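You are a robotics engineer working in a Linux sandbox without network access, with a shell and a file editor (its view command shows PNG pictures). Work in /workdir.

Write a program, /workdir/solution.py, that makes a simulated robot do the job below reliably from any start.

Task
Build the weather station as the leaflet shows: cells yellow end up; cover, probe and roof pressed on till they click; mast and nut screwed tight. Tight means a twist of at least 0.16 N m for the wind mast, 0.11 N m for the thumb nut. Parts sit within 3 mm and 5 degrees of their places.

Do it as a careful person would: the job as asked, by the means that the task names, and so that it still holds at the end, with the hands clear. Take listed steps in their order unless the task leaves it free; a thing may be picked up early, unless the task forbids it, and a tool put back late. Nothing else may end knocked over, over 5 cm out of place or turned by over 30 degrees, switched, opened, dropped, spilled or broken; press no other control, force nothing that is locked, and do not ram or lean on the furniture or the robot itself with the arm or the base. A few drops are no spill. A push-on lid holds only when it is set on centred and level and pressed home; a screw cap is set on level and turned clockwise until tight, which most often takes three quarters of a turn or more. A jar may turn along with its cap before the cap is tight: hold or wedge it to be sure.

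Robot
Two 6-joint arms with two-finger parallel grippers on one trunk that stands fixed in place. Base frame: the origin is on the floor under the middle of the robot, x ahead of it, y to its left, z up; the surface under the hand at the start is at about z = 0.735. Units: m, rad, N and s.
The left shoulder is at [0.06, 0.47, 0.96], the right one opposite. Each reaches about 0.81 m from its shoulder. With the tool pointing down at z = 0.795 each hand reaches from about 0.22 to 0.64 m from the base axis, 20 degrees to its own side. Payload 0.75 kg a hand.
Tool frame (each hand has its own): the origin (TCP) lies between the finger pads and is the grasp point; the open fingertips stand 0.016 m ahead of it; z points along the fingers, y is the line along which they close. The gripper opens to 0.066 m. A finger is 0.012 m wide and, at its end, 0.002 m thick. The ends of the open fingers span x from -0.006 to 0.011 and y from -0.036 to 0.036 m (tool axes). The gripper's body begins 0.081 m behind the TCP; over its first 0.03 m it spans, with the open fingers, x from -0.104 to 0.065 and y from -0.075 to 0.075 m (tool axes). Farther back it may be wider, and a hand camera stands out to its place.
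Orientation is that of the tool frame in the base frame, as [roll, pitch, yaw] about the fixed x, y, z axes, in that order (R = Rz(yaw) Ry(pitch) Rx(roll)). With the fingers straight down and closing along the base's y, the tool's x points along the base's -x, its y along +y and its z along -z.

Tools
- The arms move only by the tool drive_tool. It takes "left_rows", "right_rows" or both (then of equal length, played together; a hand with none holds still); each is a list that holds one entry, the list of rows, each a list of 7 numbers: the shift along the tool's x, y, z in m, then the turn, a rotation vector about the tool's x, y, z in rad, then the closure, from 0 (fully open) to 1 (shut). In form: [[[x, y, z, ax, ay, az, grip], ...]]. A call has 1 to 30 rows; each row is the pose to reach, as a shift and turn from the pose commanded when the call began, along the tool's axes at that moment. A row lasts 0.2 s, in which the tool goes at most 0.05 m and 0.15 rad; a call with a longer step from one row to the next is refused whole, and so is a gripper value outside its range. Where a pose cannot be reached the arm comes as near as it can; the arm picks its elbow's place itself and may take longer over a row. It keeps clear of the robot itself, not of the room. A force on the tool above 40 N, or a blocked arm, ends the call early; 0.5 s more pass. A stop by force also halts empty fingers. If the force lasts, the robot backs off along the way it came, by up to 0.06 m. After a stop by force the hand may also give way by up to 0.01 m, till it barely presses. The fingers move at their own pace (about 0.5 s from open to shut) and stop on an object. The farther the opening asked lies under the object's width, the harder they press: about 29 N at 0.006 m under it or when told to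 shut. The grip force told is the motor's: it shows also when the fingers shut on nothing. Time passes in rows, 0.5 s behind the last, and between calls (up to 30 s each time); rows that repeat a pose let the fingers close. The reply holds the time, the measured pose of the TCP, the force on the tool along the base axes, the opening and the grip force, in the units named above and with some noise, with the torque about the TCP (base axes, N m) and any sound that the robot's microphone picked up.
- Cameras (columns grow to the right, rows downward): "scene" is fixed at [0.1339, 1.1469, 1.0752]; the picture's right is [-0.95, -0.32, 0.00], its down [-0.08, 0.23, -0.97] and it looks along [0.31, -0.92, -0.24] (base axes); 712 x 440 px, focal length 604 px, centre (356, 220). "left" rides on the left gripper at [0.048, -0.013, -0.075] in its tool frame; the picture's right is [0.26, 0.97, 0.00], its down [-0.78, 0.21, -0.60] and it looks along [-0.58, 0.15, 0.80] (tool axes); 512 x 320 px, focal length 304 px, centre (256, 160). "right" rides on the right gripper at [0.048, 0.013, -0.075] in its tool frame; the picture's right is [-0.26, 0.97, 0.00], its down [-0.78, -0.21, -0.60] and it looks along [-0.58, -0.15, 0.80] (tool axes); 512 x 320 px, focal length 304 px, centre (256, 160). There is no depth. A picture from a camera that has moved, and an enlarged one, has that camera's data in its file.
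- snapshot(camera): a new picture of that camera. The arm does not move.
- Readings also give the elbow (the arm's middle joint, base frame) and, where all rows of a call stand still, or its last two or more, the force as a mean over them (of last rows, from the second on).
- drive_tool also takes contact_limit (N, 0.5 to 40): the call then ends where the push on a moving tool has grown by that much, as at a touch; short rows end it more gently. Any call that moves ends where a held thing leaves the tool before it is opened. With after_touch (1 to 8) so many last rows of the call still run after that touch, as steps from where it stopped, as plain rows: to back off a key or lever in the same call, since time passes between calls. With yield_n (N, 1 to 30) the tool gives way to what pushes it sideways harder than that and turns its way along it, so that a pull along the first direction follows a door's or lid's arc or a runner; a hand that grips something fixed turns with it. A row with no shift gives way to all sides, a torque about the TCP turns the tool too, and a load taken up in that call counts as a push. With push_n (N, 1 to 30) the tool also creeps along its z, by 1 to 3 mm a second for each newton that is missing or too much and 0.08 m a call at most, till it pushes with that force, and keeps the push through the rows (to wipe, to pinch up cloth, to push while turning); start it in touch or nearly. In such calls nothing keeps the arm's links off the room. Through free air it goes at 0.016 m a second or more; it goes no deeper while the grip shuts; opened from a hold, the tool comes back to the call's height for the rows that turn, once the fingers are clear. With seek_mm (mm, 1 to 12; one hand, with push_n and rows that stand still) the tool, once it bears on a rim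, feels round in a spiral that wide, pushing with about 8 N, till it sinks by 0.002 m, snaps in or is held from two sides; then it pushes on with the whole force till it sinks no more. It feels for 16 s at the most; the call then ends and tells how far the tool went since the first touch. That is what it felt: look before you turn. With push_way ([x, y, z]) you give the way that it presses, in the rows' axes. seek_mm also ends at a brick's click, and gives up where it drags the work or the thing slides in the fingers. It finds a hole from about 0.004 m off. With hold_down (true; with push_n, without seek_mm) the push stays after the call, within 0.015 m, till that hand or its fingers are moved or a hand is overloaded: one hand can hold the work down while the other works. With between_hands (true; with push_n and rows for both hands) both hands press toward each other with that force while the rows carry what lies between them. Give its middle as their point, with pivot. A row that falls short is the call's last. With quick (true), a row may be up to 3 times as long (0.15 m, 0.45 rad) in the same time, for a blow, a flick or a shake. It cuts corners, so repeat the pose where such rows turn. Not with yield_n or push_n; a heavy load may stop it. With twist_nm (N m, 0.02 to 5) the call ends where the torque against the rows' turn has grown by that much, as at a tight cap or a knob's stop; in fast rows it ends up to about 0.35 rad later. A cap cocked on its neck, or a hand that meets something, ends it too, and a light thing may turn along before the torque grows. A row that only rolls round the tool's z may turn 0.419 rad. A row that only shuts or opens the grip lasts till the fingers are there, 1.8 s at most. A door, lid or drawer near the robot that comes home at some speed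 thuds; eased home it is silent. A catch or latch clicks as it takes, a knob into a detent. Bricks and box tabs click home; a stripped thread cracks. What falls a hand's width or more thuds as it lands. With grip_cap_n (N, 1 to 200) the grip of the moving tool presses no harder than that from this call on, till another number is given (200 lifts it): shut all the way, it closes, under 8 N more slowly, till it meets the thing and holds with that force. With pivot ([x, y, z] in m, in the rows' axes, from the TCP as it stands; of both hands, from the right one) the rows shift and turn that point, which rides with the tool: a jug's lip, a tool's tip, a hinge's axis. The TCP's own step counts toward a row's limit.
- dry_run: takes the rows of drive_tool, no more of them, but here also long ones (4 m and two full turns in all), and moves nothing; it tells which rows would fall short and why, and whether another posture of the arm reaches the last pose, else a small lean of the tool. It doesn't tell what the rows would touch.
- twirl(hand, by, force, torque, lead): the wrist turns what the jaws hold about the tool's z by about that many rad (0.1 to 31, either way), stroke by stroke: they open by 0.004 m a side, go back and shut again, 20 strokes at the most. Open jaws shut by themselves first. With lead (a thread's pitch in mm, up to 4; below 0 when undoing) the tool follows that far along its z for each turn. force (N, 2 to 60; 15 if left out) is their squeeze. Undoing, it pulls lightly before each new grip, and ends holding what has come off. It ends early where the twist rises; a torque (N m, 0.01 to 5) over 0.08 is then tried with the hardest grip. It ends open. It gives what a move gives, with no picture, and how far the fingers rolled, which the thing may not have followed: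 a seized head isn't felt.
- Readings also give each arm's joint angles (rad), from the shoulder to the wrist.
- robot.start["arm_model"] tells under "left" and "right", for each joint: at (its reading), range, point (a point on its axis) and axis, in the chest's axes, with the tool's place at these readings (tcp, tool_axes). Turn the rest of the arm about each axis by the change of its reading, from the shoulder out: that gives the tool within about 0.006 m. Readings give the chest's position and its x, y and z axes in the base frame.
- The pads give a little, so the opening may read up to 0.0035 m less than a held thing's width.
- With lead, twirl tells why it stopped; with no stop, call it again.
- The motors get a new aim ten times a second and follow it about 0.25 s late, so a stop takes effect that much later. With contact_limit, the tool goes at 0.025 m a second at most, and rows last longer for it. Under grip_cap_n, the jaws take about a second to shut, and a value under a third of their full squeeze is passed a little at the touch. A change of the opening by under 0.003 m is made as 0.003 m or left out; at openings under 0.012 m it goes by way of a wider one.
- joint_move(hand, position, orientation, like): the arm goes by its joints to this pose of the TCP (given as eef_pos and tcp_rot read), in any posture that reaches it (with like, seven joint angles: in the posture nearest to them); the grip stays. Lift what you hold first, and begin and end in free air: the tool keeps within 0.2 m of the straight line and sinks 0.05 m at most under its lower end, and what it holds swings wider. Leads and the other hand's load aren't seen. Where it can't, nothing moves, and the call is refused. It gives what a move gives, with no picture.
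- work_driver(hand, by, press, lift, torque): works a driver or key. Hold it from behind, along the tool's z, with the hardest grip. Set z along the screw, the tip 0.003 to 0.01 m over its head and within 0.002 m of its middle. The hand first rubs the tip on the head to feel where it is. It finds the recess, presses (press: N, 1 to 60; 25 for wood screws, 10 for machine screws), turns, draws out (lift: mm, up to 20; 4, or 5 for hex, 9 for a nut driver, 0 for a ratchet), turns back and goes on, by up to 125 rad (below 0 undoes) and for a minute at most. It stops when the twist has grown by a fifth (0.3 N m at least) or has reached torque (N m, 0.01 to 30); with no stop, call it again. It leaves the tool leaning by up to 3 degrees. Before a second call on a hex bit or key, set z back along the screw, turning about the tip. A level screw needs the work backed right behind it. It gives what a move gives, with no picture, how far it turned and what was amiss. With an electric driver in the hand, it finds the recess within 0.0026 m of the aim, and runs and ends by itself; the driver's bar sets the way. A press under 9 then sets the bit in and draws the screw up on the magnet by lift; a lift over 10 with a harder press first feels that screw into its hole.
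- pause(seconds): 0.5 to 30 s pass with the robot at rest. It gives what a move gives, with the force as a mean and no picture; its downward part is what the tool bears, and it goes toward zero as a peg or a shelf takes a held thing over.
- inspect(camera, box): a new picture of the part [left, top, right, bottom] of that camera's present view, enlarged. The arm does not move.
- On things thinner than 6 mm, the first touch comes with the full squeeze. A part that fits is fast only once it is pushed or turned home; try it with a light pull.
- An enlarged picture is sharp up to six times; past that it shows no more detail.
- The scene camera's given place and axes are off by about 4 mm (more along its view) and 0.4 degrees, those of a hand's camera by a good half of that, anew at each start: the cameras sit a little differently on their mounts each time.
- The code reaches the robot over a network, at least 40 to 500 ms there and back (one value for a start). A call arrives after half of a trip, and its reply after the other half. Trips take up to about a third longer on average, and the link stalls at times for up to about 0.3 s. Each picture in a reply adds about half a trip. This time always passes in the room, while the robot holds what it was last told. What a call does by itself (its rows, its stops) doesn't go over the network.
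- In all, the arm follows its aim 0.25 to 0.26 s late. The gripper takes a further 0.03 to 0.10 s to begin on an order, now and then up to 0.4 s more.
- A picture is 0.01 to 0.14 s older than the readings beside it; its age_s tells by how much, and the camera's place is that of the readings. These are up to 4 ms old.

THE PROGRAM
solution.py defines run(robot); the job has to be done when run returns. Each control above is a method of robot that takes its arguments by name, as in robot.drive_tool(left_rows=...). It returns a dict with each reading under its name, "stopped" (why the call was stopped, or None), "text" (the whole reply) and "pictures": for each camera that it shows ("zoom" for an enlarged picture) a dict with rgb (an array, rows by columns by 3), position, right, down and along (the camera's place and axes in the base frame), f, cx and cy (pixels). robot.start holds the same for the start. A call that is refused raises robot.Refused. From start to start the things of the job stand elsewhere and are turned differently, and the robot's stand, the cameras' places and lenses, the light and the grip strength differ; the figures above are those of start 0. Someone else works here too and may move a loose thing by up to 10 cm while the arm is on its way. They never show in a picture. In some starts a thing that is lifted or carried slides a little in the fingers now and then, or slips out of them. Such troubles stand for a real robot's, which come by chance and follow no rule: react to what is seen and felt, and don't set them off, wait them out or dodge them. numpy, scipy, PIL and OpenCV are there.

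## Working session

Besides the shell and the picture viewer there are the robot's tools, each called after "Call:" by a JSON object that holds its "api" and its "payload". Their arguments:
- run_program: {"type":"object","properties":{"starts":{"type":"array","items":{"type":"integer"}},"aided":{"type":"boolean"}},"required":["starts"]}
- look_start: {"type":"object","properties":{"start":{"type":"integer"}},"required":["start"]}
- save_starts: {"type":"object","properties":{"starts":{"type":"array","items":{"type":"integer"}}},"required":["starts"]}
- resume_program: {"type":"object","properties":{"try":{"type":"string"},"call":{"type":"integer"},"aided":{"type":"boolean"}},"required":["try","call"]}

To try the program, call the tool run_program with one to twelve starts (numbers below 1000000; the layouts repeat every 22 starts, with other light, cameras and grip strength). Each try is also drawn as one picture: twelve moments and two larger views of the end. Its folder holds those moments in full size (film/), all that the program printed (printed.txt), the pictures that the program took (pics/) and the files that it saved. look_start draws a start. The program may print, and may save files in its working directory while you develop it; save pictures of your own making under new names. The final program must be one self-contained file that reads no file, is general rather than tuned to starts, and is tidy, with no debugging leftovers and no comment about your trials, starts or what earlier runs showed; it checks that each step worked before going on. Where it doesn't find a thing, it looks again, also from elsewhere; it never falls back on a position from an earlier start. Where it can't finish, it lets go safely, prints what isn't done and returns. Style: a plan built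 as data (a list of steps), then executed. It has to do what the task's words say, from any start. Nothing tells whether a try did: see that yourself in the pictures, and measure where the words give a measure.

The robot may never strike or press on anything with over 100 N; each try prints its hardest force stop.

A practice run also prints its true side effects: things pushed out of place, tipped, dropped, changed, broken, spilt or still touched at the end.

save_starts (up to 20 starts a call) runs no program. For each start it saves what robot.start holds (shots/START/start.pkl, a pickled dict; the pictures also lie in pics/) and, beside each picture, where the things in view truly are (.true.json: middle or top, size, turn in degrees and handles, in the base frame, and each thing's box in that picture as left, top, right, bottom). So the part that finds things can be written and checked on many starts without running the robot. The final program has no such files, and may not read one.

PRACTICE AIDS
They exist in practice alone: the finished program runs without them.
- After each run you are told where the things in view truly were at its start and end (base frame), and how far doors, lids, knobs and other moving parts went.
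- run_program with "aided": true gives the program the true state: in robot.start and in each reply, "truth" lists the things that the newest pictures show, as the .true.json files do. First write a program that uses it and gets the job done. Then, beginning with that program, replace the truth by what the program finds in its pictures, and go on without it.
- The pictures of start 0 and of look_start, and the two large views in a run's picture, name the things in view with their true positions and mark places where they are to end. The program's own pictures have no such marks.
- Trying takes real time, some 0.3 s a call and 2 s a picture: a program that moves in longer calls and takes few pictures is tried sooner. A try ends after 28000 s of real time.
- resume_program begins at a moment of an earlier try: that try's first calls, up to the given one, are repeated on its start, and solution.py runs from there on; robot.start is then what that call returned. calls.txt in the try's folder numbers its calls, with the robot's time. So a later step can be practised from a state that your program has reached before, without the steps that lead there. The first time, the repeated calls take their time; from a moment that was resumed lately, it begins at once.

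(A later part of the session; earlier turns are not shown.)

Call:
{"api": "run_program", "payload": {"starts": [27,28,29,30,33,32]}}

```text
start 27: the program ran to its end; ended at 463 s after 203 calls; force stops 0; side effects: none; picture: runs/041_start27/film.png
truly, at the start (base frame, m): penlight cell middle [0.52, 0.297, 0.769], turned -45.0 degrees; penlight cell middle [0.61, 0.319, 0.769], turned -119.0 degrees; shield louvre middle [0.454, -0.026, 0.75], turned -3.0 degrees; shield louvre middle [0.323, 0.23, 0.741], turned -53.0 degrees; shield louvre middle [0.449, 0.204, 0.75], turned -173.0 degrees; shield louvre middle [0.423, 0.095, 0.75], turned -174.0 degrees; rain tube middle [0.449, -0.428, 0.779], turned 109.0 degrees; rain funnel middle [0.393, -0.151, 0.76], turned 64.0 degrees; cup rotor middle [0.543, -0.478, 0.759], turned 3.0 degrees; spacer ring middle [0.586, -0.273, 0.748], turned -60.0 degrees; wind vane middle [0.636, -0.065, 0.764], turned 81.0 degrees; cell cover middle [0.627, 0.377, 0.758], turned -27.0 degrees; temperature probe middle [0.63, 0.165, 0.786], turned -90.0 degrees; shield roof middle [0.54, 0.374, 0.753], turned -92.0 degrees; wind mast middle [0.54, -0.275, 0.834], turned -90.0 degrees; thumb nut middle [0.392, -0.258, 0.752], turned 130.0 degrees
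truly, at the end (base frame, m): penlight cell middle [0.52, 0.297, 0.769], turned -45.0 degrees; penlight cell middle [0.61, 0.319, 0.769], turned -119.0 degrees; shield louvre middle [0.454, -0.026, 0.75], turned -3.0 degrees; shield louvre middle [0.323, 0.23, 0.741], turned -53.0 degrees; shield louvre middle [0.449, 0.204, 0.75], turned -173.0 degrees; shield louvre middle [0.423, 0.095, 0.75], turned -174.0 degrees; rain tube middle [0.449, -0.428, 0.779], turned 109.0 degrees; rain funnel middle [0.393, -0.151, 0.76], turned 64.0 degrees; cup rotor middle [0.543, -0.478, 0.759], turned 3.0 degrees; spacer ring middle [0.586, -0.273, 0.748], turned -60.0 degrees; wind vane middle [0.298, -0.003, 0.755], turned 171.0 degrees; cell cover middle [0.627, 0.377, 0.758], turned -27.0 degrees; temperature probe middle [0.539, 0.062, 0.808], turned -114.0 degrees; shield roof middle [0.54, 0.374, 0.753], turned -92.0 degrees; wind mast middle [0.54, -0.275, 0.834], turned -90.0 degrees; thumb nut middle [0.392, -0.258, 0.752], turned 130.0 degrees

start 28: the program ran to its end; ended at 575 s after 255 calls; force stops 0; side effects: none; picture: runs/041_start28/film.png
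truly, at the start (base frame, m): penlight cell middle [0.581, 0.279, 0.769], turned -155.0 degrees; penlight cell middle [0.527, 0.367, 0.769], turned -132.0 degrees; shield louvre middle [0.516, 0.283, 0.75], turned -96.0 degrees; shield louvre middle [0.373, 0.446, 0.747], turned -100.0 degrees; shield louvre middle [0.692, 0.327, 0.75], turned 176.0 degrees; shield louvre middle [0.591, 0.517, 0.741], turned 165.0 degrees; rain tube middle [0.549, -0.415, 0.77], turned -21.0 degrees; rain funnel middle [0.408, -0.413, 0.751], turned 66.0 degrees; cup rotor middle [0.683, -0.351, 0.759], turned -88.0 degrees; spacer ring middle [0.632, -0.196, 0.748], turned 88.0 degrees; wind vane middle [0.426, 0.038, 0.764], turned -117.0 degrees; cell cover middle [0.671, 0.443, 0.758], turned 173.0 degrees; temperature probe middle [0.63, 0.265, 0.786], turned -90.0 degrees; shield roof middle [0.392, 0.25, 0.753], turned 37.0 degrees; wind mast middle [0.54, -0.175, 0.834], turned -90.0 degrees; thumb nut middle [0.479, -0.292, 0.752], turned -27.0 degrees
truly, at the end (base frame, m): penlight cell middle [0.581, 0.279, 0.769], turned -155.0 degrees; penlight cell middle [0.527, 0.367, 0.769], turned -132.0 degrees; shield louvre middle [0.541, 0.16, 0.788], turned 126.0 degrees; shield louvre middle [0.373, 0.446, 0.747], turned -100.0 degrees; shield louvre middle [0.693, 0.327, 0.75], turned 178.0 degrees; shield louvre middle [0.591, 0.517, 0.741], turned 165.0 degrees; rain tube middle [0.549, -0.415, 0.77], turned -21.0 degrees; rain funnel middle [0.408, -0.413, 0.751], turned 66.0 degrees; cup rotor middle [0.683, -0.351, 0.759], turned -88.0 degrees; spacer ring middle [0.632, -0.196, 0.748], turned 88.0 degrees; wind vane middle [0.426, 0.038, 0.764], turned -117.0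 degrees; cell cover middle [0.671, 0.443, 0.758], turned 173.0 degrees; temperature probe middle [0.54, 0.16, 0.808], turned -64.0 degrees; shield roof middle [0.54, 0.16, 0.844], turned -83.0 degrees; wind mast middle [0.54, -0.175, 0.834], turned -90.0 degrees; thumb nut middle [0.479, -0.292, 0.752], turned -27.0 degrees

start 29: the program ran to its end; ended at 388 s after 173 calls; force stops 0; side effects: none; picture: runs/041_start29/film.png
truly, at the start (base frame, m): penlight cell middle [0.451, 0.255, 0.769], turned 147.0 degrees; penlight cell middle [0.574, 0.383, 0.769], turned 103.0 degrees; shield louvre middle [0.432, 0.312, 0.75], turned 6.0 degrees; shield louvre middle [0.378, 0.412, 0.748], turned 115.0 degrees; shield louvre middle [0.438, 0.075, 0.75], turned -63.0 degrees; shield louvre middle [0.556, 0.294, 0.75], turned -152.0 degrees; rain tube middle [0.394, -0.178, 0.779], turned -122.0 degrees; rain funnel middle [0.494, -0.408, 0.751], turned 12.0 degrees; cup rotor middle [0.692, -0.405, 0.752], turned -114.0 degrees; spacer ring middle [0.444, -0.247, 0.748], turned 144.0 degrees; wind vane middle [0.645, -0.126, 0.764], turned -90.0 degrees; cell cover middle [0.574, 0.488, 0.757], turned -176.0 degrees; temperature probe middle [0.63, 0.265, 0.786], turned -90.0 degrees; shield roof middle [0.659, 0.458, 0.753], turned 135.0 degrees; wind mast middle [0.54, -0.175, 0.834], turned -90.0 degrees; thumb nut middle [0.57, -0.224, 0.752], turned 141.0 degrees
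truly, at the end (base frame, m): penlight cell middle [0.451, 0.255, 0.769], turned 147.0 degrees; penlight cell middle [0.574, 0.383, 0.769], turned 103.0 degrees; shield louvre middle [0.432, 0.312, 0.75], turned 6.0 degrees; shield louvre middle [0.378, 0.412, 0.748], turned 115.0 degrees; shield louvre middle [0.438, 0.075, 0.75], turned -63.0 degrees; shield louvre middle [0.556, 0.294, 0.75], turned -152.0 degrees; rain tube middle [0.394, -0.178, 0.779], turned -122.0 degrees; rain funnel middle [0.494, -0.408, 0.751], turned 12.0 degrees; cup rotor middle [0.692, -0.405, 0.752], turned -114.0 degrees; spacer ring middle [0.444, -0.247, 0.748], turned 144.0 degrees; wind vane middle [0.645, -0.126, 0.764], turned -90.0 degrees; cell cover middle [0.574, 0.488, 0.756], turned -176.0 degrees; temperature probe middle [0.541, 0.16, 0.809], turned -101.0 degrees; shield roof middle [0.659, 0.458, 0.753], turned 135.0 degrees; wind mast middle [0.54, -0.175, 0.834], turned -90.0 degrees; thumb nut middle [0.57, -0.224, 0.752], turned 141.0 degrees

start 30: the program ran to its end; ended at 1147 s after 484 calls; force stops 0; side effects: none; picture: runs/041_start30/film.png
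truly, at the start (base frame, m): penlight cell middle [0.43, 0.253, 0.769], turned 114.0 degrees; penlight cell middle [0.59, 0.397, 0.769], turned -95.0 degrees; shield louvre middle [0.499, 0.471, 0.75], turned -7.0 degrees; shield louvre middle [0.392, 0.373, 0.75], turned 107.0 degrees; shield louvre middle [0.684, 0.504, 0.746], turned 178.0 degrees; shield louvre middle [0.694, 0.376, 0.75], turned 161.0 degrees; rain tube middle [0.442, -0.128, 0.779], turned 31.0 degrees; rain funnel middle [0.541, -0.244, 0.76], turned 75.0 degrees; cup rotor middle [0.463, -0.419, 0.752], turned -138.0 degrees; spacer ring middle [0.416, -0.191, 0.748], turned -125.0 degrees; wind vane middle [0.634, 0.037, 0.764], turned 79.0 degrees; cell cover middle [0.585, 0.51, 0.754], turned 157.0 degrees; temperature probe middle [0.63, 0.265, 0.786], turned -90.0 degrees; shield roof middle [0.526, 0.26, 0.753], turned -112.0 degrees; wind mast middle [0.54, -0.175, 0.834], turned -90.0 degrees; thumb nut middle [0.456, -0.289, 0.752], turned 54.0 degrees
truly, at the end (base frame, m): penlight cell middle [0.431, 0.253, 0.769], turned 114.0 degrees; penlight cell middle [0.591, 0.397, 0.769], turned -95.0 degrees; shield louvre middle [0.5, 0.471, 0.75], turned -7.0 degrees; shield louvre middle [0.536, 0.156, 0.788], turned 150.0 degrees; shield louvre middle [0.684, 0.504, 0.746], turned 179.0 degrees; shield louvre middle [0.696, 0.376, 0.749], turned 162.0 degrees; rain tube middle [0.443, -0.128, 0.779], turned 31.0 degrees; rain funnel middle [0.542, -0.244, 0.76], turned 75.0 degrees; cup rotor middle [0.463, -0.419, 0.752], turned -138.0 degrees; spacer ring middle [0.417, -0.191, 0.748], turned -125.0 degrees; wind vane middle [0.308, 0.028, 0.755], turned 0.0 degrees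; cell cover middle [0.586, 0.51, 0.754], turned 158.0 degrees; temperature probe middle [0.535, 0.156, 0.808], turned -141.0 degrees; shield roof middle [0.533, 0.158, 0.845], turned -60.0 degrees; wind mast middle [0.541, -0.175, 0.834], turned -90.0 degrees; thumb nut middle [0.457, -0.289, 0.752], turned 54.0 degrees

start 33: the program ran to its end; ended at 442 s after 170 calls; force stops 0; side effects: none; picture: runs/041_start33/film.png
truly, at the start (base frame, m): penlight cell middle [0.432, 0.306, 0.76], turned 115.0 degrees; penlight cell middle [0.632, 0.331, 0.769], turned 140.0 degrees; shield louvre middle [0.451, 0.132, 0.75], turned -104.0 degrees; shield louvre middle [0.394, 0.391, 0.741], turned 12.0 degrees; shield louvre middle [0.518, 0.446, 0.75], turned 124.0 degrees; shield louvre middle [0.584, 0.254, 0.75], turned -24.0 degrees; rain tube middle [0.493, -0.117, 0.779], turned 79.0 degrees; rain funnel middle [0.541, -0.417, 0.753], turned -15.0 degrees; cup rotor middle [0.665, -0.347, 0.759], turned 174.0 degrees; spacer ring middle [0.576, -0.241, 0.748], turned -15.0 degrees; wind vane middle [0.699, -0.192, 0.764], turned 66.0 degrees; cell cover middle [0.73, 0.42, 0.758], turned 139.0 degrees; temperature probe middle [0.68, 0.265, 0.786], turned -90.0 degrees; shield roof middle [0.622, 0.497, 0.75], turned -140.0 degrees; wind mast middle [0.59, -0.175, 0.834], turned -90.0 degrees; thumb nut middle [0.486, -0.24, 0.752], turned 91.0 degrees
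truly, at the end (base frame, m): penlight cell middle [0.432, 0.306, 0.76], turned 115.0 degrees; penlight cell middle [0.632, 0.331, 0.769], turned 140.0 degrees; shield louvre middle [0.451, 0.132, 0.75], turned -104.0 degrees; shield louvre middle [0.394, 0.391, 0.741], turned 12.0 degrees; shield louvre middle [0.518, 0.446, 0.75], turned 124.0 degrees; shield louvre middle [0.584, 0.254, 0.75], turned -24.0 degrees; rain tube middle [0.493, -0.117, 0.779], turned 79.0 degrees; rain funnel middle [0.541, -0.417, 0.753], turned -15.0 degrees; cup rotor middle [0.665, -0.347, 0.759], turned 174.0 degrees; spacer ring middle [0.576, -0.241, 0.748], turned -15.0 degrees; wind vane middle [0.699, -0.191, 0.764], turned 66.0 degrees; cell cover middle [0.73, 0.42, 0.758], turned 139.0 degrees; temperature probe middle [0.59, 0.161, 0.809], turned -139.0 degrees; shield roof middle [0.622, 0.497, 0.75], turned -140.0 degrees; wind mast middle [0.59, -0.175, 0.834], turned -90.0 degrees; thumb nut middle [0.486, -0.24, 0.752], turned 91.0 degrees

start 32: the program ran to its end; ended at 643 s after 287 calls; force stops 0; side effects: none; picture: runs/041_start32/film.png
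truly, at the start (base frame, m): penlight cell middle [0.63, 0.208, 0.769], turned 166.0 degrees; penlight cell middle [0.497, 0.249, 0.769], turned -55.0 degrees; shield louvre middle [0.397, 0.054, 0.75], turned -128.0 degrees; shield louvre middle [0.387, 0.336, 0.75], turned 178.0 degrees; shield louvre middle [0.384, 0.205, 0.749], turned 98.0 degrees; shield louvre middle [0.643, 0.132, 0.75], turned -127.0 degrees; rain tube middle [0.465, 0.037, 0.779], turned -10.0 degrees; rain funnel middle [0.451, -0.294, 0.76], turned 67.0 degrees; cup rotor middle [0.638, -0.362, 0.759], turned 162.0 degrees; spacer ring middle [0.53, -0.345, 0.748], turned -74.0 degrees; wind vane middle [0.645, -0.126, 0.764], turned -90.0 degrees; cell cover middle [0.453, 0.518, 0.749], turned -97.0 degrees; temperature probe middle [0.63, 0.265, 0.786], turned -90.0 degrees; shield roof middle [0.593, 0.517, 0.744], turned 14.0 degrees; wind mast middle [0.54, -0.175, 0.834], turned -90.0 degrees; thumb nut middle [0.529, -0.292, 0.752], turned 70.0 degrees
truly, at the end (base frame, m): penlight cell middle [0.63, 0.208, 0.769], turned 166.0 degrees; penlight cell middle [0.497, 0.249, 0.769], turned -55.0 degrees; shield louvre middle [0.397, 0.054, 0.75], turned -128.0 degrees; shield louvre middle [0.307, 0.396, 0.741], turned 151.0 degrees; shield louvre middle [0.538, 0.161, 0.788], turned 161.0 degrees; shield louvre middle [0.495, 0.398, 0.75], turned 179.0 degrees; rain tube middle [0.465, 0.037, 0.779], turned -10.0 degrees; rain funnel middle [0.451, -0.294, 0.76], turned 67.0 degrees; cup rotor middle [0.637, -0.361, 0.759], turned 162.0 degrees; spacer ring middle [0.53, -0.345, 0.748], turned -74.0 degrees; wind vane middle [0.645, -0.126, 0.764], turned -90.0 degrees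; cell cover middle [0.453, 0.518, 0.749], turned -97.0 degrees; temperature probe middle [0.537, 0.162, 0.808], turned -64.0 degrees; shield roof middle [0.534, 0.163, 0.845], turned -88.0 degrees; wind mast middle [0.54, -0.175, 0.834], turned -90.0 degrees; thumb nut middle [0.529, -0.292, 0.752], turned 70.0 degrees
```

```bash
cd /workdir; for s in 27 29 33 28 30 32; do echo "== $s"; grep -E "^hold|LEAN|PUSHED|EASED|lowered|TROUBLE|^check|Error" runs/041_start$s/log.txt | cut -c1-110 | sed 's/Style.*//'; done; for s in 30 32; do  awk '/#### step 3/{f=1} /#### step 4/{f=0} f' runs/041_start$s/log.txt | awk '/measure/{f=1} f' | grep -v swoop | cut -c1-200; done
```

```text
== 27
hold left 28.00 
lowered True True [-2.  -1.7  0.3]
check probe 0.91 [-0.3  0.1  0.6] 1.15
LEAN [-1.15  0.13]
PUSHED [ 4.4 -3.   0.1]mm [-0.3  0.1 -0.4]deg [-16.7  14.2   3.7]
EASED [ 4.8 -3.3  0.1]mm [-0.2  0.2 -0.4]deg
check probe 0.86 [-0.8 -0.3  1.1] 4.83
LEAN [ 3.2  -3.61]
PUSHED [-5.3  5.3 -0.1]mm [-0.3  0.2 -0.5]deg [ 17.7 -18.   -4.3]
EASED [-5.3  5.4 -0.1]mm [-0.4  0.  -0.4]deg
check probe 0.81 [-0.3 -0.   1.1] 2.97
LEAN [-2.09  2.11]
== 29
hold left 10.00 
lowered True True [-0.  -0.5  1.3]
check probe 0.91 [ 0.  -0.3  1.7] 0.26
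LEAN [-0.24  0.1 ]
PUSHED [ 5.5 -3.3 -0.4]mm [ 0.2  0.3 -0.5]deg [-11.7   6.1   4.9]
EASED [ 5.7 -3.7 -0.3]mm [ 0.3  0.  -0.4]deg
check probe 0.86 [-0.3 -0.7  2. ] 5.86
LEAN [ 5.02 -3.  ]
PUSHED [-4.   3.9  0.7]mm [-0.6 -0.2 -0.4]deg [ 16.1 -13.9  -4.1]
EASED [-4.4  3.8  0.6]mm [-0.5 -0.3 -0.5]deg
check probe 0.93 [-0.1 -0.4  1.7] 1.24
LEAN [1.16 0.44]
== 33
hold left 28.00 
lowered True True [-2.1 -0.6  0.3]
check probe 0.92 [0.1 0.  0.7] 1.18
LEAN [-0.76  0.9 ]
PUSHED [ 5.  -3.1 -0.2]mm [ 0.1 -0.2 -0.4]deg [-19.3  10.9   3. ]
EASED [ 5.1 -3.2 -0.1]mm [ 0.1 -0.2 -0.3]deg
check probe 0.91 [-0.2 -0.4  1.2] 4.61
LEAN [ 4.22 -1.85]
PUSHED [-5.6  3.3  0.4]mm [-0.6  0.  -0. ]deg [ 20.2 -15.4  -5.5]
EASED [-5.4  2.8  0.3]mm [-0.5 -0.2 -0. ]deg
check probe 0.94 [ 0.  -0.1  1.3] 1.28
LEAN [-0.72  1.05]
== 28
hold left 20.00 
lowered True True [-0.1 -1.   0.5]
check probe 0.92 [-0.1 -0.1  0.6] 0.32
LEAN [-0.32  0.05]
hold left 28.00 
lowered True False [0.1 0.6 0.5]
check louvre 0.81 [-0.  -0.1 -0.4] 0.39
LEAN [-0.  0.]
hold left 10.00 
lowered True True [-0.6 -1.2 -0.1]
check roof 0.86 [ 0.1 -0.8  0.5] 0.79
LEAN [-0.77  0.15]
== 30
hold left 20.00 
lowered True True [-4.4 -2.5  0.4]
check probe 0.80 [0.2 0.2 1.3] 4.32
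LEAN [-2.84  3.25]
hold left 28.00 
lowered True False [-1.5 -1.2  1.1]
check louvre 0.45 [-1.4 -0.6  0.1] 0.06
LEAN [-0. -0.]
hold left 10.00 
lowered True True [-1.6 -2.7 -0.4]
check roof 0.83 [ 1.1 -0.3  0.9] 4.72
LEAN [-3.96  2.55]
== 32
hold left 20.00 
lowered True True [-0.3 -3.2 -0.1]
check probe 0.92 [-0.4  0.1  1. ] 2.67
LEAN [-2.66  0.2 ]
hold left 28.00 
lowered True False [ 0.6 -1.4  0.5]
check louvre 0.89 [1.4 0.1 0.3] 0.60
LEAN [-0.  0.]
hold left 10.00 
lowered True True [-1.6 -1.6 -1.2]
check roof 0.84 [-1.2 -0.6  0.6] 3.81
LEAN [-3.33  1.85]
measure (0.8913043478260869, 123) 0.82 (0.9301075268817204, 173) in hand [-0.9 -0.1  0.1]mm [0.5 1.  0.1]deg open False
aligned True [ 0.4 -0.  13.9]
    low [ 0.3 -0.5] 11.70 f 0.00 F [ 1.61 -0.02  4.4 ]
    low [ 0.6 -0.4] 10.50 f 0.00 F [ 0.69 -0.42  4.9 ]
    low [ 0.8 -0.4] 10.00 f 0.00 F [ 2.79 -0.28  4.9 ]
    low [ 1.3 -1.2] 9.60 f 1.20 F [ 9.94  0.85 10.2 ]
    low [ 1.2 -1.3] 9.50 f 2.70 F [ 0.91  0.62 10.4 ]
    low [ 0.2 -0.4] 7.80 f 4.58 F [1.78 0.3  8.4 ]
    low [ 0.4 -0.5] 6.70 f 4.69 F [ 6.97  0.22 11.8 ]
    low [ 0.4 -0.5] 6.50 f 5.05 F [ 2.34  0.73 12.2 ]
    low [ 0.5 -0.4] 5.90 f 7.52 F [ 3.41 -0.16 15.5 ]
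    low [ 0.7 -0.4] 5.40 f 8.08 F [ 8.35  0.42 16.9 ]
    low [-0.6  0.7] 4.90 f 11.08 F [-3.26 -0.1  18.  ]
    low [-0.6  0.7] 4.90 f 11.67 F [-3.08 -0.23 18.9 ]
  [364] {} None heard: snap
    low [-2.8  4.7] 0.40 f 14.67 F [-7.28  0.52 19.5 ]
lowered True True [-4.4 -2.5  0.4]
  track 0.77 (0.7682926829268293, 126) base [ 0.8 -0.  -0. ]mm [0. 0. 0.]deg slips [-0.6  0.6] [-0.2  0.1]
  trials [0.8  0.73 0.73 0.42 0.26 0.7  0.67 0.14 0.13 0.62 0.63 0.68]
check probe 0.80 [0.2 0.2 1.3] 4.32
== checkpoint 378 probe real=997 cpu=79 sim=861
LEAN [-2.84  3.25]
measure (0.9459459459459459, 140) 0.83 (0.9297297297297298, 172) in hand [-0.1  0.6 -0.5]mm [-0.6  0.1 -0.3]deg open False
aligned True [ 0.1 -0.1 13. ]
    low [-0.2 -0.2] 11.50 f 0.00 F [ 0.56 -0.58  4.1 ]
    low [-0.6 -0.1] 10.00 f 0.00 F [0.82 0.74 4.3 ]
    low [-0.5 -0.3] 9.70 f 0.00 F [1.22 0.54 4.8 ]
    low [ 0.4 -0.4] 8.90 f 1.20 F [6.   0.01 8.4 ]
    low [ 1.  -0.4] 8.60 f 1.67 F [ 4.96 -0.27  9.5 ]
    low [ 1.  -0.5] 8.60 f 3.29 F [-3.14  0.01  8.6 ]
    low [ 1.1 -0.5] 8.50 f 5.31 F [ 7.74  0.2  11.7 ]
    low [-0.5  0.6] 5.00 f 7.84 F [10.96  0.24 13.5 ]
    low [-0.5  0.6] 4.90 f 7.26 F [ 2.78  0.47 14.6 ]
    low [-0.7  0.2] 4.30 f 10.26 F [-3.3   0.89 17.2 ]
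    low [-0.7  0.2] 4.20 f 10.78 F [ 5.82  0.25 19.1 ]
  [149] {} None heard: snap
    low [-3.1  0.4] -0.10 f 13.78 F [-2.52  0.35 18.1 ]
lowered True True [-0.3 -3.2 -0.1]
  track 0.91 (0.8953488372093024, 154) base [ 0.2 -1.  -0. ]mm [-0.  -0.   0.1]deg slips [-0.4  0.2] [0.4 0.3]
  trials [0.92 0.87 0.85 0.88 0.79 0.16 0.71 0.58 0.1  0.27 0.23 0.74]
check probe 0.92 [-0.4  0.1  1. ] 2.67
== checkpoint 162 probe real=443 cpu=47 sim=353
LEAN [-2.66  0.2 ]
```

```bash
cd /workdir && grep -hE "swing|drag" runs/040_start8/log.txt runs/040_start9/log.txt runs/041_start30/log.txt | cut -c1-160
```

```text
swing temp socket left 10.00 0.13 [-40.9  -5.9   0. ]mm [-0.  0. 16.]deg
  drag [ -9.1 -10.3   1.9]mm [-0.4  0.1 -0.2]deg [0. 0. 0.] [16.2 -7.8 -8.6] 29.20
  drag [-5.7 -9.1  1.7]mm [-0.9  0.1 -1.1]deg [-6.3 -7.2  0. ] [15.7 -5.3 -7.3] 29.20
  drag [-1.9 -3.8  1.7]mm [-0.5  0.2 -1.5]deg [-10.3 -13.5   0. ] [ 3.4  4.7 -4.3] 29.20
  drag [ 3.4 -1.   1.5]mm [-0.8 -0.3 -2.1]deg [-11.6 -16.2   0. ] [ 5.4  0.5 -4.1] 29.00
  drag [ 3.1 -0.8  1.7]mm [-1.  -0.5 -1.9]deg [ -9.2 -16.9   0. ] [-19.4  23.    9.9] 29.00
  drag [ 3.  -0.8  1.6]mm [-1.1 -0.6 -2. ]deg [ -7.  -17.5   0. ] [-15.8  18.1   7.9] 29.00
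  drag [1.3 1.  1.9]mm [-1.2 -0.9 -1.3]deg [ -4.9 -18.    0. ] [-15.5  17.7   7.1] 29.00
  drag [1.2 1.1 2. ]mm [-1.4 -0.9 -1.3]deg [ -3.9 -17.3   0. ] [-15.5  17.8  10.1] 29.00
swing temp socket left 10.00 0.10 [37.   6.3  0.1]mm [ -0.    0.  -16.5]deg
  drag [15.2 14.1  1.3]mm [-0.3 -1.1  1.7]deg [0. 0. 0.] [-26.   13.1   8. ] 27.60
  drag [ 9.8 13.3  1.3]mm [-0.2 -0.9  2.8]deg [10.7  9.9  0. ] [-23.3   9.3   6.2] 27.60
  drag [ 6.8 12.6  1.2]mm [-0.2 -0.9  3.4]deg [17.5 19.1  0. ] [-13.1  -0.1   5.6] 27.60
  drag [-3.8  1.8  0.4]mm [-0.1  0.   3.6]deg [22.3 28.   0. ] [-21.8   6.    4. ] 27.60
  drag [-3.4  1.3  0.3]mm [0.1 0.6 3.4]deg [19.7 29.2  0. ] [  7.4 -14.1  -8.1] 27.60
  drag [-3.4 -6.2  0.2]mm [ 0.2 -0.2  2.8]deg [17.3 30.   0. ] [ 10.3 -13.3  -7.7] 27.60
  drag [-3.2 -6.3  0.1]mm [0.4 0.1 2.7]deg [15.  25.7  0. ] [ 18.8 -18.4  -7.3] 27.60
  drag [-3.4 -6.3  0.2]mm [ 0.1 -0.3  2.5]deg [12.8 21.3  0. ] [-17.5   7.    1.3] 27.60
swing temp socket left 10.00 0.08 [-40.9  -5.9   0. ]mm [ 0. -0. 16.]deg
  drag [-8.4 -9.8  2.2]mm [-0.5  0.2 -0.1]deg [0. 0. 0.] [16.2 -7.4 -6.4] 29.00
  drag [-5.4 -8.9  2.3]mm [-0.7  0.2 -0.8]deg [-5.9 -6.9  0. ] [14.3 -3.3 -6.6] 29.00
  drag [-1.5 -7.1  2.2]mm [-1.  -0.2 -1.5]deg [ -9.6 -13.1   0. ] [ 2.7  6.5 -5.1] 28.80
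  drag [6.5 8.2 1.1]mm [-0.7  0.  -0.6]deg [-10.7 -18.1   0. ] [-3.   6.5 -6.9] 28.40
  drag [6.8 8.9 1.2]mm [-0.7 -0.3 -0.3]deg [ -6.1 -12.4   0. ] [-10.5   9.9   7.7] 28.20
  drag [4.  7.8 0.7]mm [-0.6 -0.1  1.1]deg [-1.4 -6.1  0. ] [-2.5  0.5 -5.9] 27.90
  drag [3.4 7.4 0.7]mm [-0.4 -0.2  1.6]deg [ 1.4 -0.7  0. ] [ 3.8 -5.9 -6.2] 27.90
  drag [3.3 7.4 0.8]mm [-0.1 -0.4  1.8]deg [3.8 4.5 0. ] [  7.4 -11.4  -2.9] 27.90
swing temp socket left 10.00 0.08 [37. 12. -0.]mm [  0.    0.  -17.9]deg
  drag [15.1 16.2  0.7]mm [-0.  -0.8  1.1]deg [0. 0. 0.] [-24.2   9.6   8. ] 27.50
  drag [ 8.1 15.2  0.6]mm [-0.  -0.8  2.8]deg [10.6 11.3  0. ] [-20.8   4.5   6.5] 27.50
  drag [ 7.6 15.   0.5]mm [ 0.4 -1.3  2.9]deg [16.2 21.9  0. ] [-15.5  -2.3  10. ] 27.50
  drag [ 4.6 12.8  0.5]mm [ 0.5 -1.   3.7]deg [21.5 30.   0. ] [-17.1  -3.2   6.8] 27.50
  drag [-0.4 10.8  0.2]mm [ 0.5 -0.8  4.3]deg [24.7 30.   0. ] [-18.9  -1.6   5.1] 27.50
  drag [-1.  10.7  0.7]mm [ 0.4 -0.8  4.3]deg [24.4 30.   0. ] [-14.7  -3.9   5.9] 27.50
  drag [-12.7 -10.5  -0.3]mm [ 0.2 -0.3  2.6]deg [23.7 30.   0. ] [-7.8 -1.5 -7.9] 27.70
  drag [-12.5 -11.6  -0.2]mm [0.5 0.2 2. ]deg [14.8 22.7  0. ] [ 19.6 -12.9  -7.3] 27.50
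swing temp socket left 10.00 0.13 [-40.9  -5.9   0. ]mm [-0.  0. 16.]deg
  drag [ -9.4 -10.8   1.4]mm [-0.3  0.6 -0.2]deg [0. 0. 0.] [17.3 -7.7 -5.5] 29.20
  drag [-4.5 -8.9  1.3]mm [-0.7  0.2 -1.3]deg [-6.6 -7.6  0. ] [ 0.   7.6 -5.7] 29.20
  drag [-4.7 -8.8  1.3]mm [-1.1 -0.  -1.4]deg [ -9.7 -13.8   0. ] [-11.5  18.8   6.1] 29.20
  drag [-4.8 -8.6  1.3]mm [-1.4 -0.1 -1.4]deg [-13.  -19.9   0. ] [-13.8  23.8   8.1] 29.20
  drag [-4.8 -8.4  1.2]mm [-1.8 -0.2 -1.6]deg [-16.4 -26.    0. ] [-11.8  22.3   7.9] 29.20
  drag [-5.1 -8.   1. ]mm [-2.  -0.2 -1.6]deg [-19.8 -30.    0. ] [-2.5 15.4 12.5] 29.20
  drag [-4.8 -7.9  0.9]mm [-1.9  0.5 -1.5]deg [-23.4 -30.    0. ] [16.4  1.2 -0.8] 29.20
  drag [9.2 6.6 1.3]mm [-1.1  0.2 -2.1]deg [-26.7 -30.    0. ] [15.1 -3.  -4.3] 28.60
swing temp socket left 10.00 0.10 [40.9 10.2 -0. ]mm [ -0.   -0.  -18.6]deg
  drag [16.8 18.2  0.2]mm [-0.3 -1.2  1.3]deg [0. 0. 0.] [-21.2   8.4   7.7] 27.80
  drag [11.4 17.3  0.2]mm [-0.1 -1.1  2.6]deg [11.7 12.7  0. ] [-21.5   5.3   7.2] 27.50
  drag [ 6.7 15.   0.1]mm [ 0.  -0.6  3.5]deg [19.7 24.9  0. ] [-21.    1.6   6.8] 27.50
  drag [ 2.1 11.9  0. ]mm [-0.1 -0.4  4.4]deg [24.4 30.   0. ] [-20.9   1.4   4.3] 27.50
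  drag [ 1.6 11.8  0.1]mm [-0.1 -0.4  4.4]deg [25.8 30.   0. ] [-23.8   3.    6.8] 27.50
  drag [ 0.9 11.5  0.1]mm [-0.4 -0.5  4.4]deg [26.9 30.   0. ] [-18.7  -0.4   7.7] 27.50
  drag [-2.1 10.1  0.1]mm [-0.1 -0.4  4.9]deg [27.5 30.   0. ] [-24.    3.4   5.6] 27.50
  drag [-3.5  8.2 -0.2]mm [ 0.4 -0.3  4.6]deg [26.1 30.   0. ] [ 16.2 -20.3  -6.7] 27.50
```

```bash
cd /workdir && wc -l src/*.py && ls dev runs | head -150
```

```text
   176 src/a_base.py
   174 src/b_shapes.py
   266 src/c_fit.py
   133 src/d_calib.py
   299 src/e_search.py
   259 src/f_arm.py
   102 src/g_room.py
   248 src/h_grasp.py
   215 src/i_bench.py
    46 src/j_plan.py
   518 src/k_build.py
  2436 total
dev:
build.py
cal.py
col.py
crop.py
dbg.py
dbg2.py
det.py
dist.py
e1.py
e10.py
e11.py
e12.py
e13.py
e14.py
e15.py
e16.py
e17.py
e18.py
e2.py
e3.py
e4.py
e5.py
e6.py
e7.py
e8.py
e9.py
f0.pkl
f1.pkl
f11.pkl
f14.pkl
f16.pkl
f18.pkl
f2.pkl
f7.pkl
fbak
fing.py
fit1.py
found.py
fr.py
fr2.py
grip.py
harness.py
kin.py
lib.py
lib0.py
lint.py
log.py
mot.py
ortho.py
own.py
p1.py
p2.pkl
p2.py
p3.py
plan.py
plan2.py
plot.py
room1.py
room2.py
sfm.py
shape2.py
shape3.py
shapefit.py
sheet.py
show.py
src_029
src_037
src_039
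src_040
src_040pre
sub.py
sweep.py
t_a.py
t_cal.py
t_e.py
t_e2.py
t_e3.py
t_exp.py
t_full.py
t_parts.py
t_r.py
t_stock.py
t_twist.py
tr13.pkl
tr16.pkl
tr2.pkl
tr7.pkl
v0.pkl
v1.pkl
v11.pkl
v14.pkl
v16.pkl
v18.pkl
v2.pkl
v7.pkl
whole.py
why.py
why2.py
why3.py
why4.py
x_common.py

runs:
002_start0
003_start0
004_start0
004_start1
005_start0
006_start0
007_start1
008_start0
008_start11
008_start14
008_start16
008_start18
008_start2
008_start7
009_start1
009_start7
010_start1
011_start1
012_start1
013_start1
013_start3
014_start3
015_start3
016_start3
017_start3
018_start3
019_start3
020_start3
021_start3
022_start3
023_start3
024_start3
025_start3
026_start3
027_start3
028_start3
029_start0
029_start11
029_start13
029_start14
029_start16
029_start18
029_start2
029_start7
030_start13
030_start16
```

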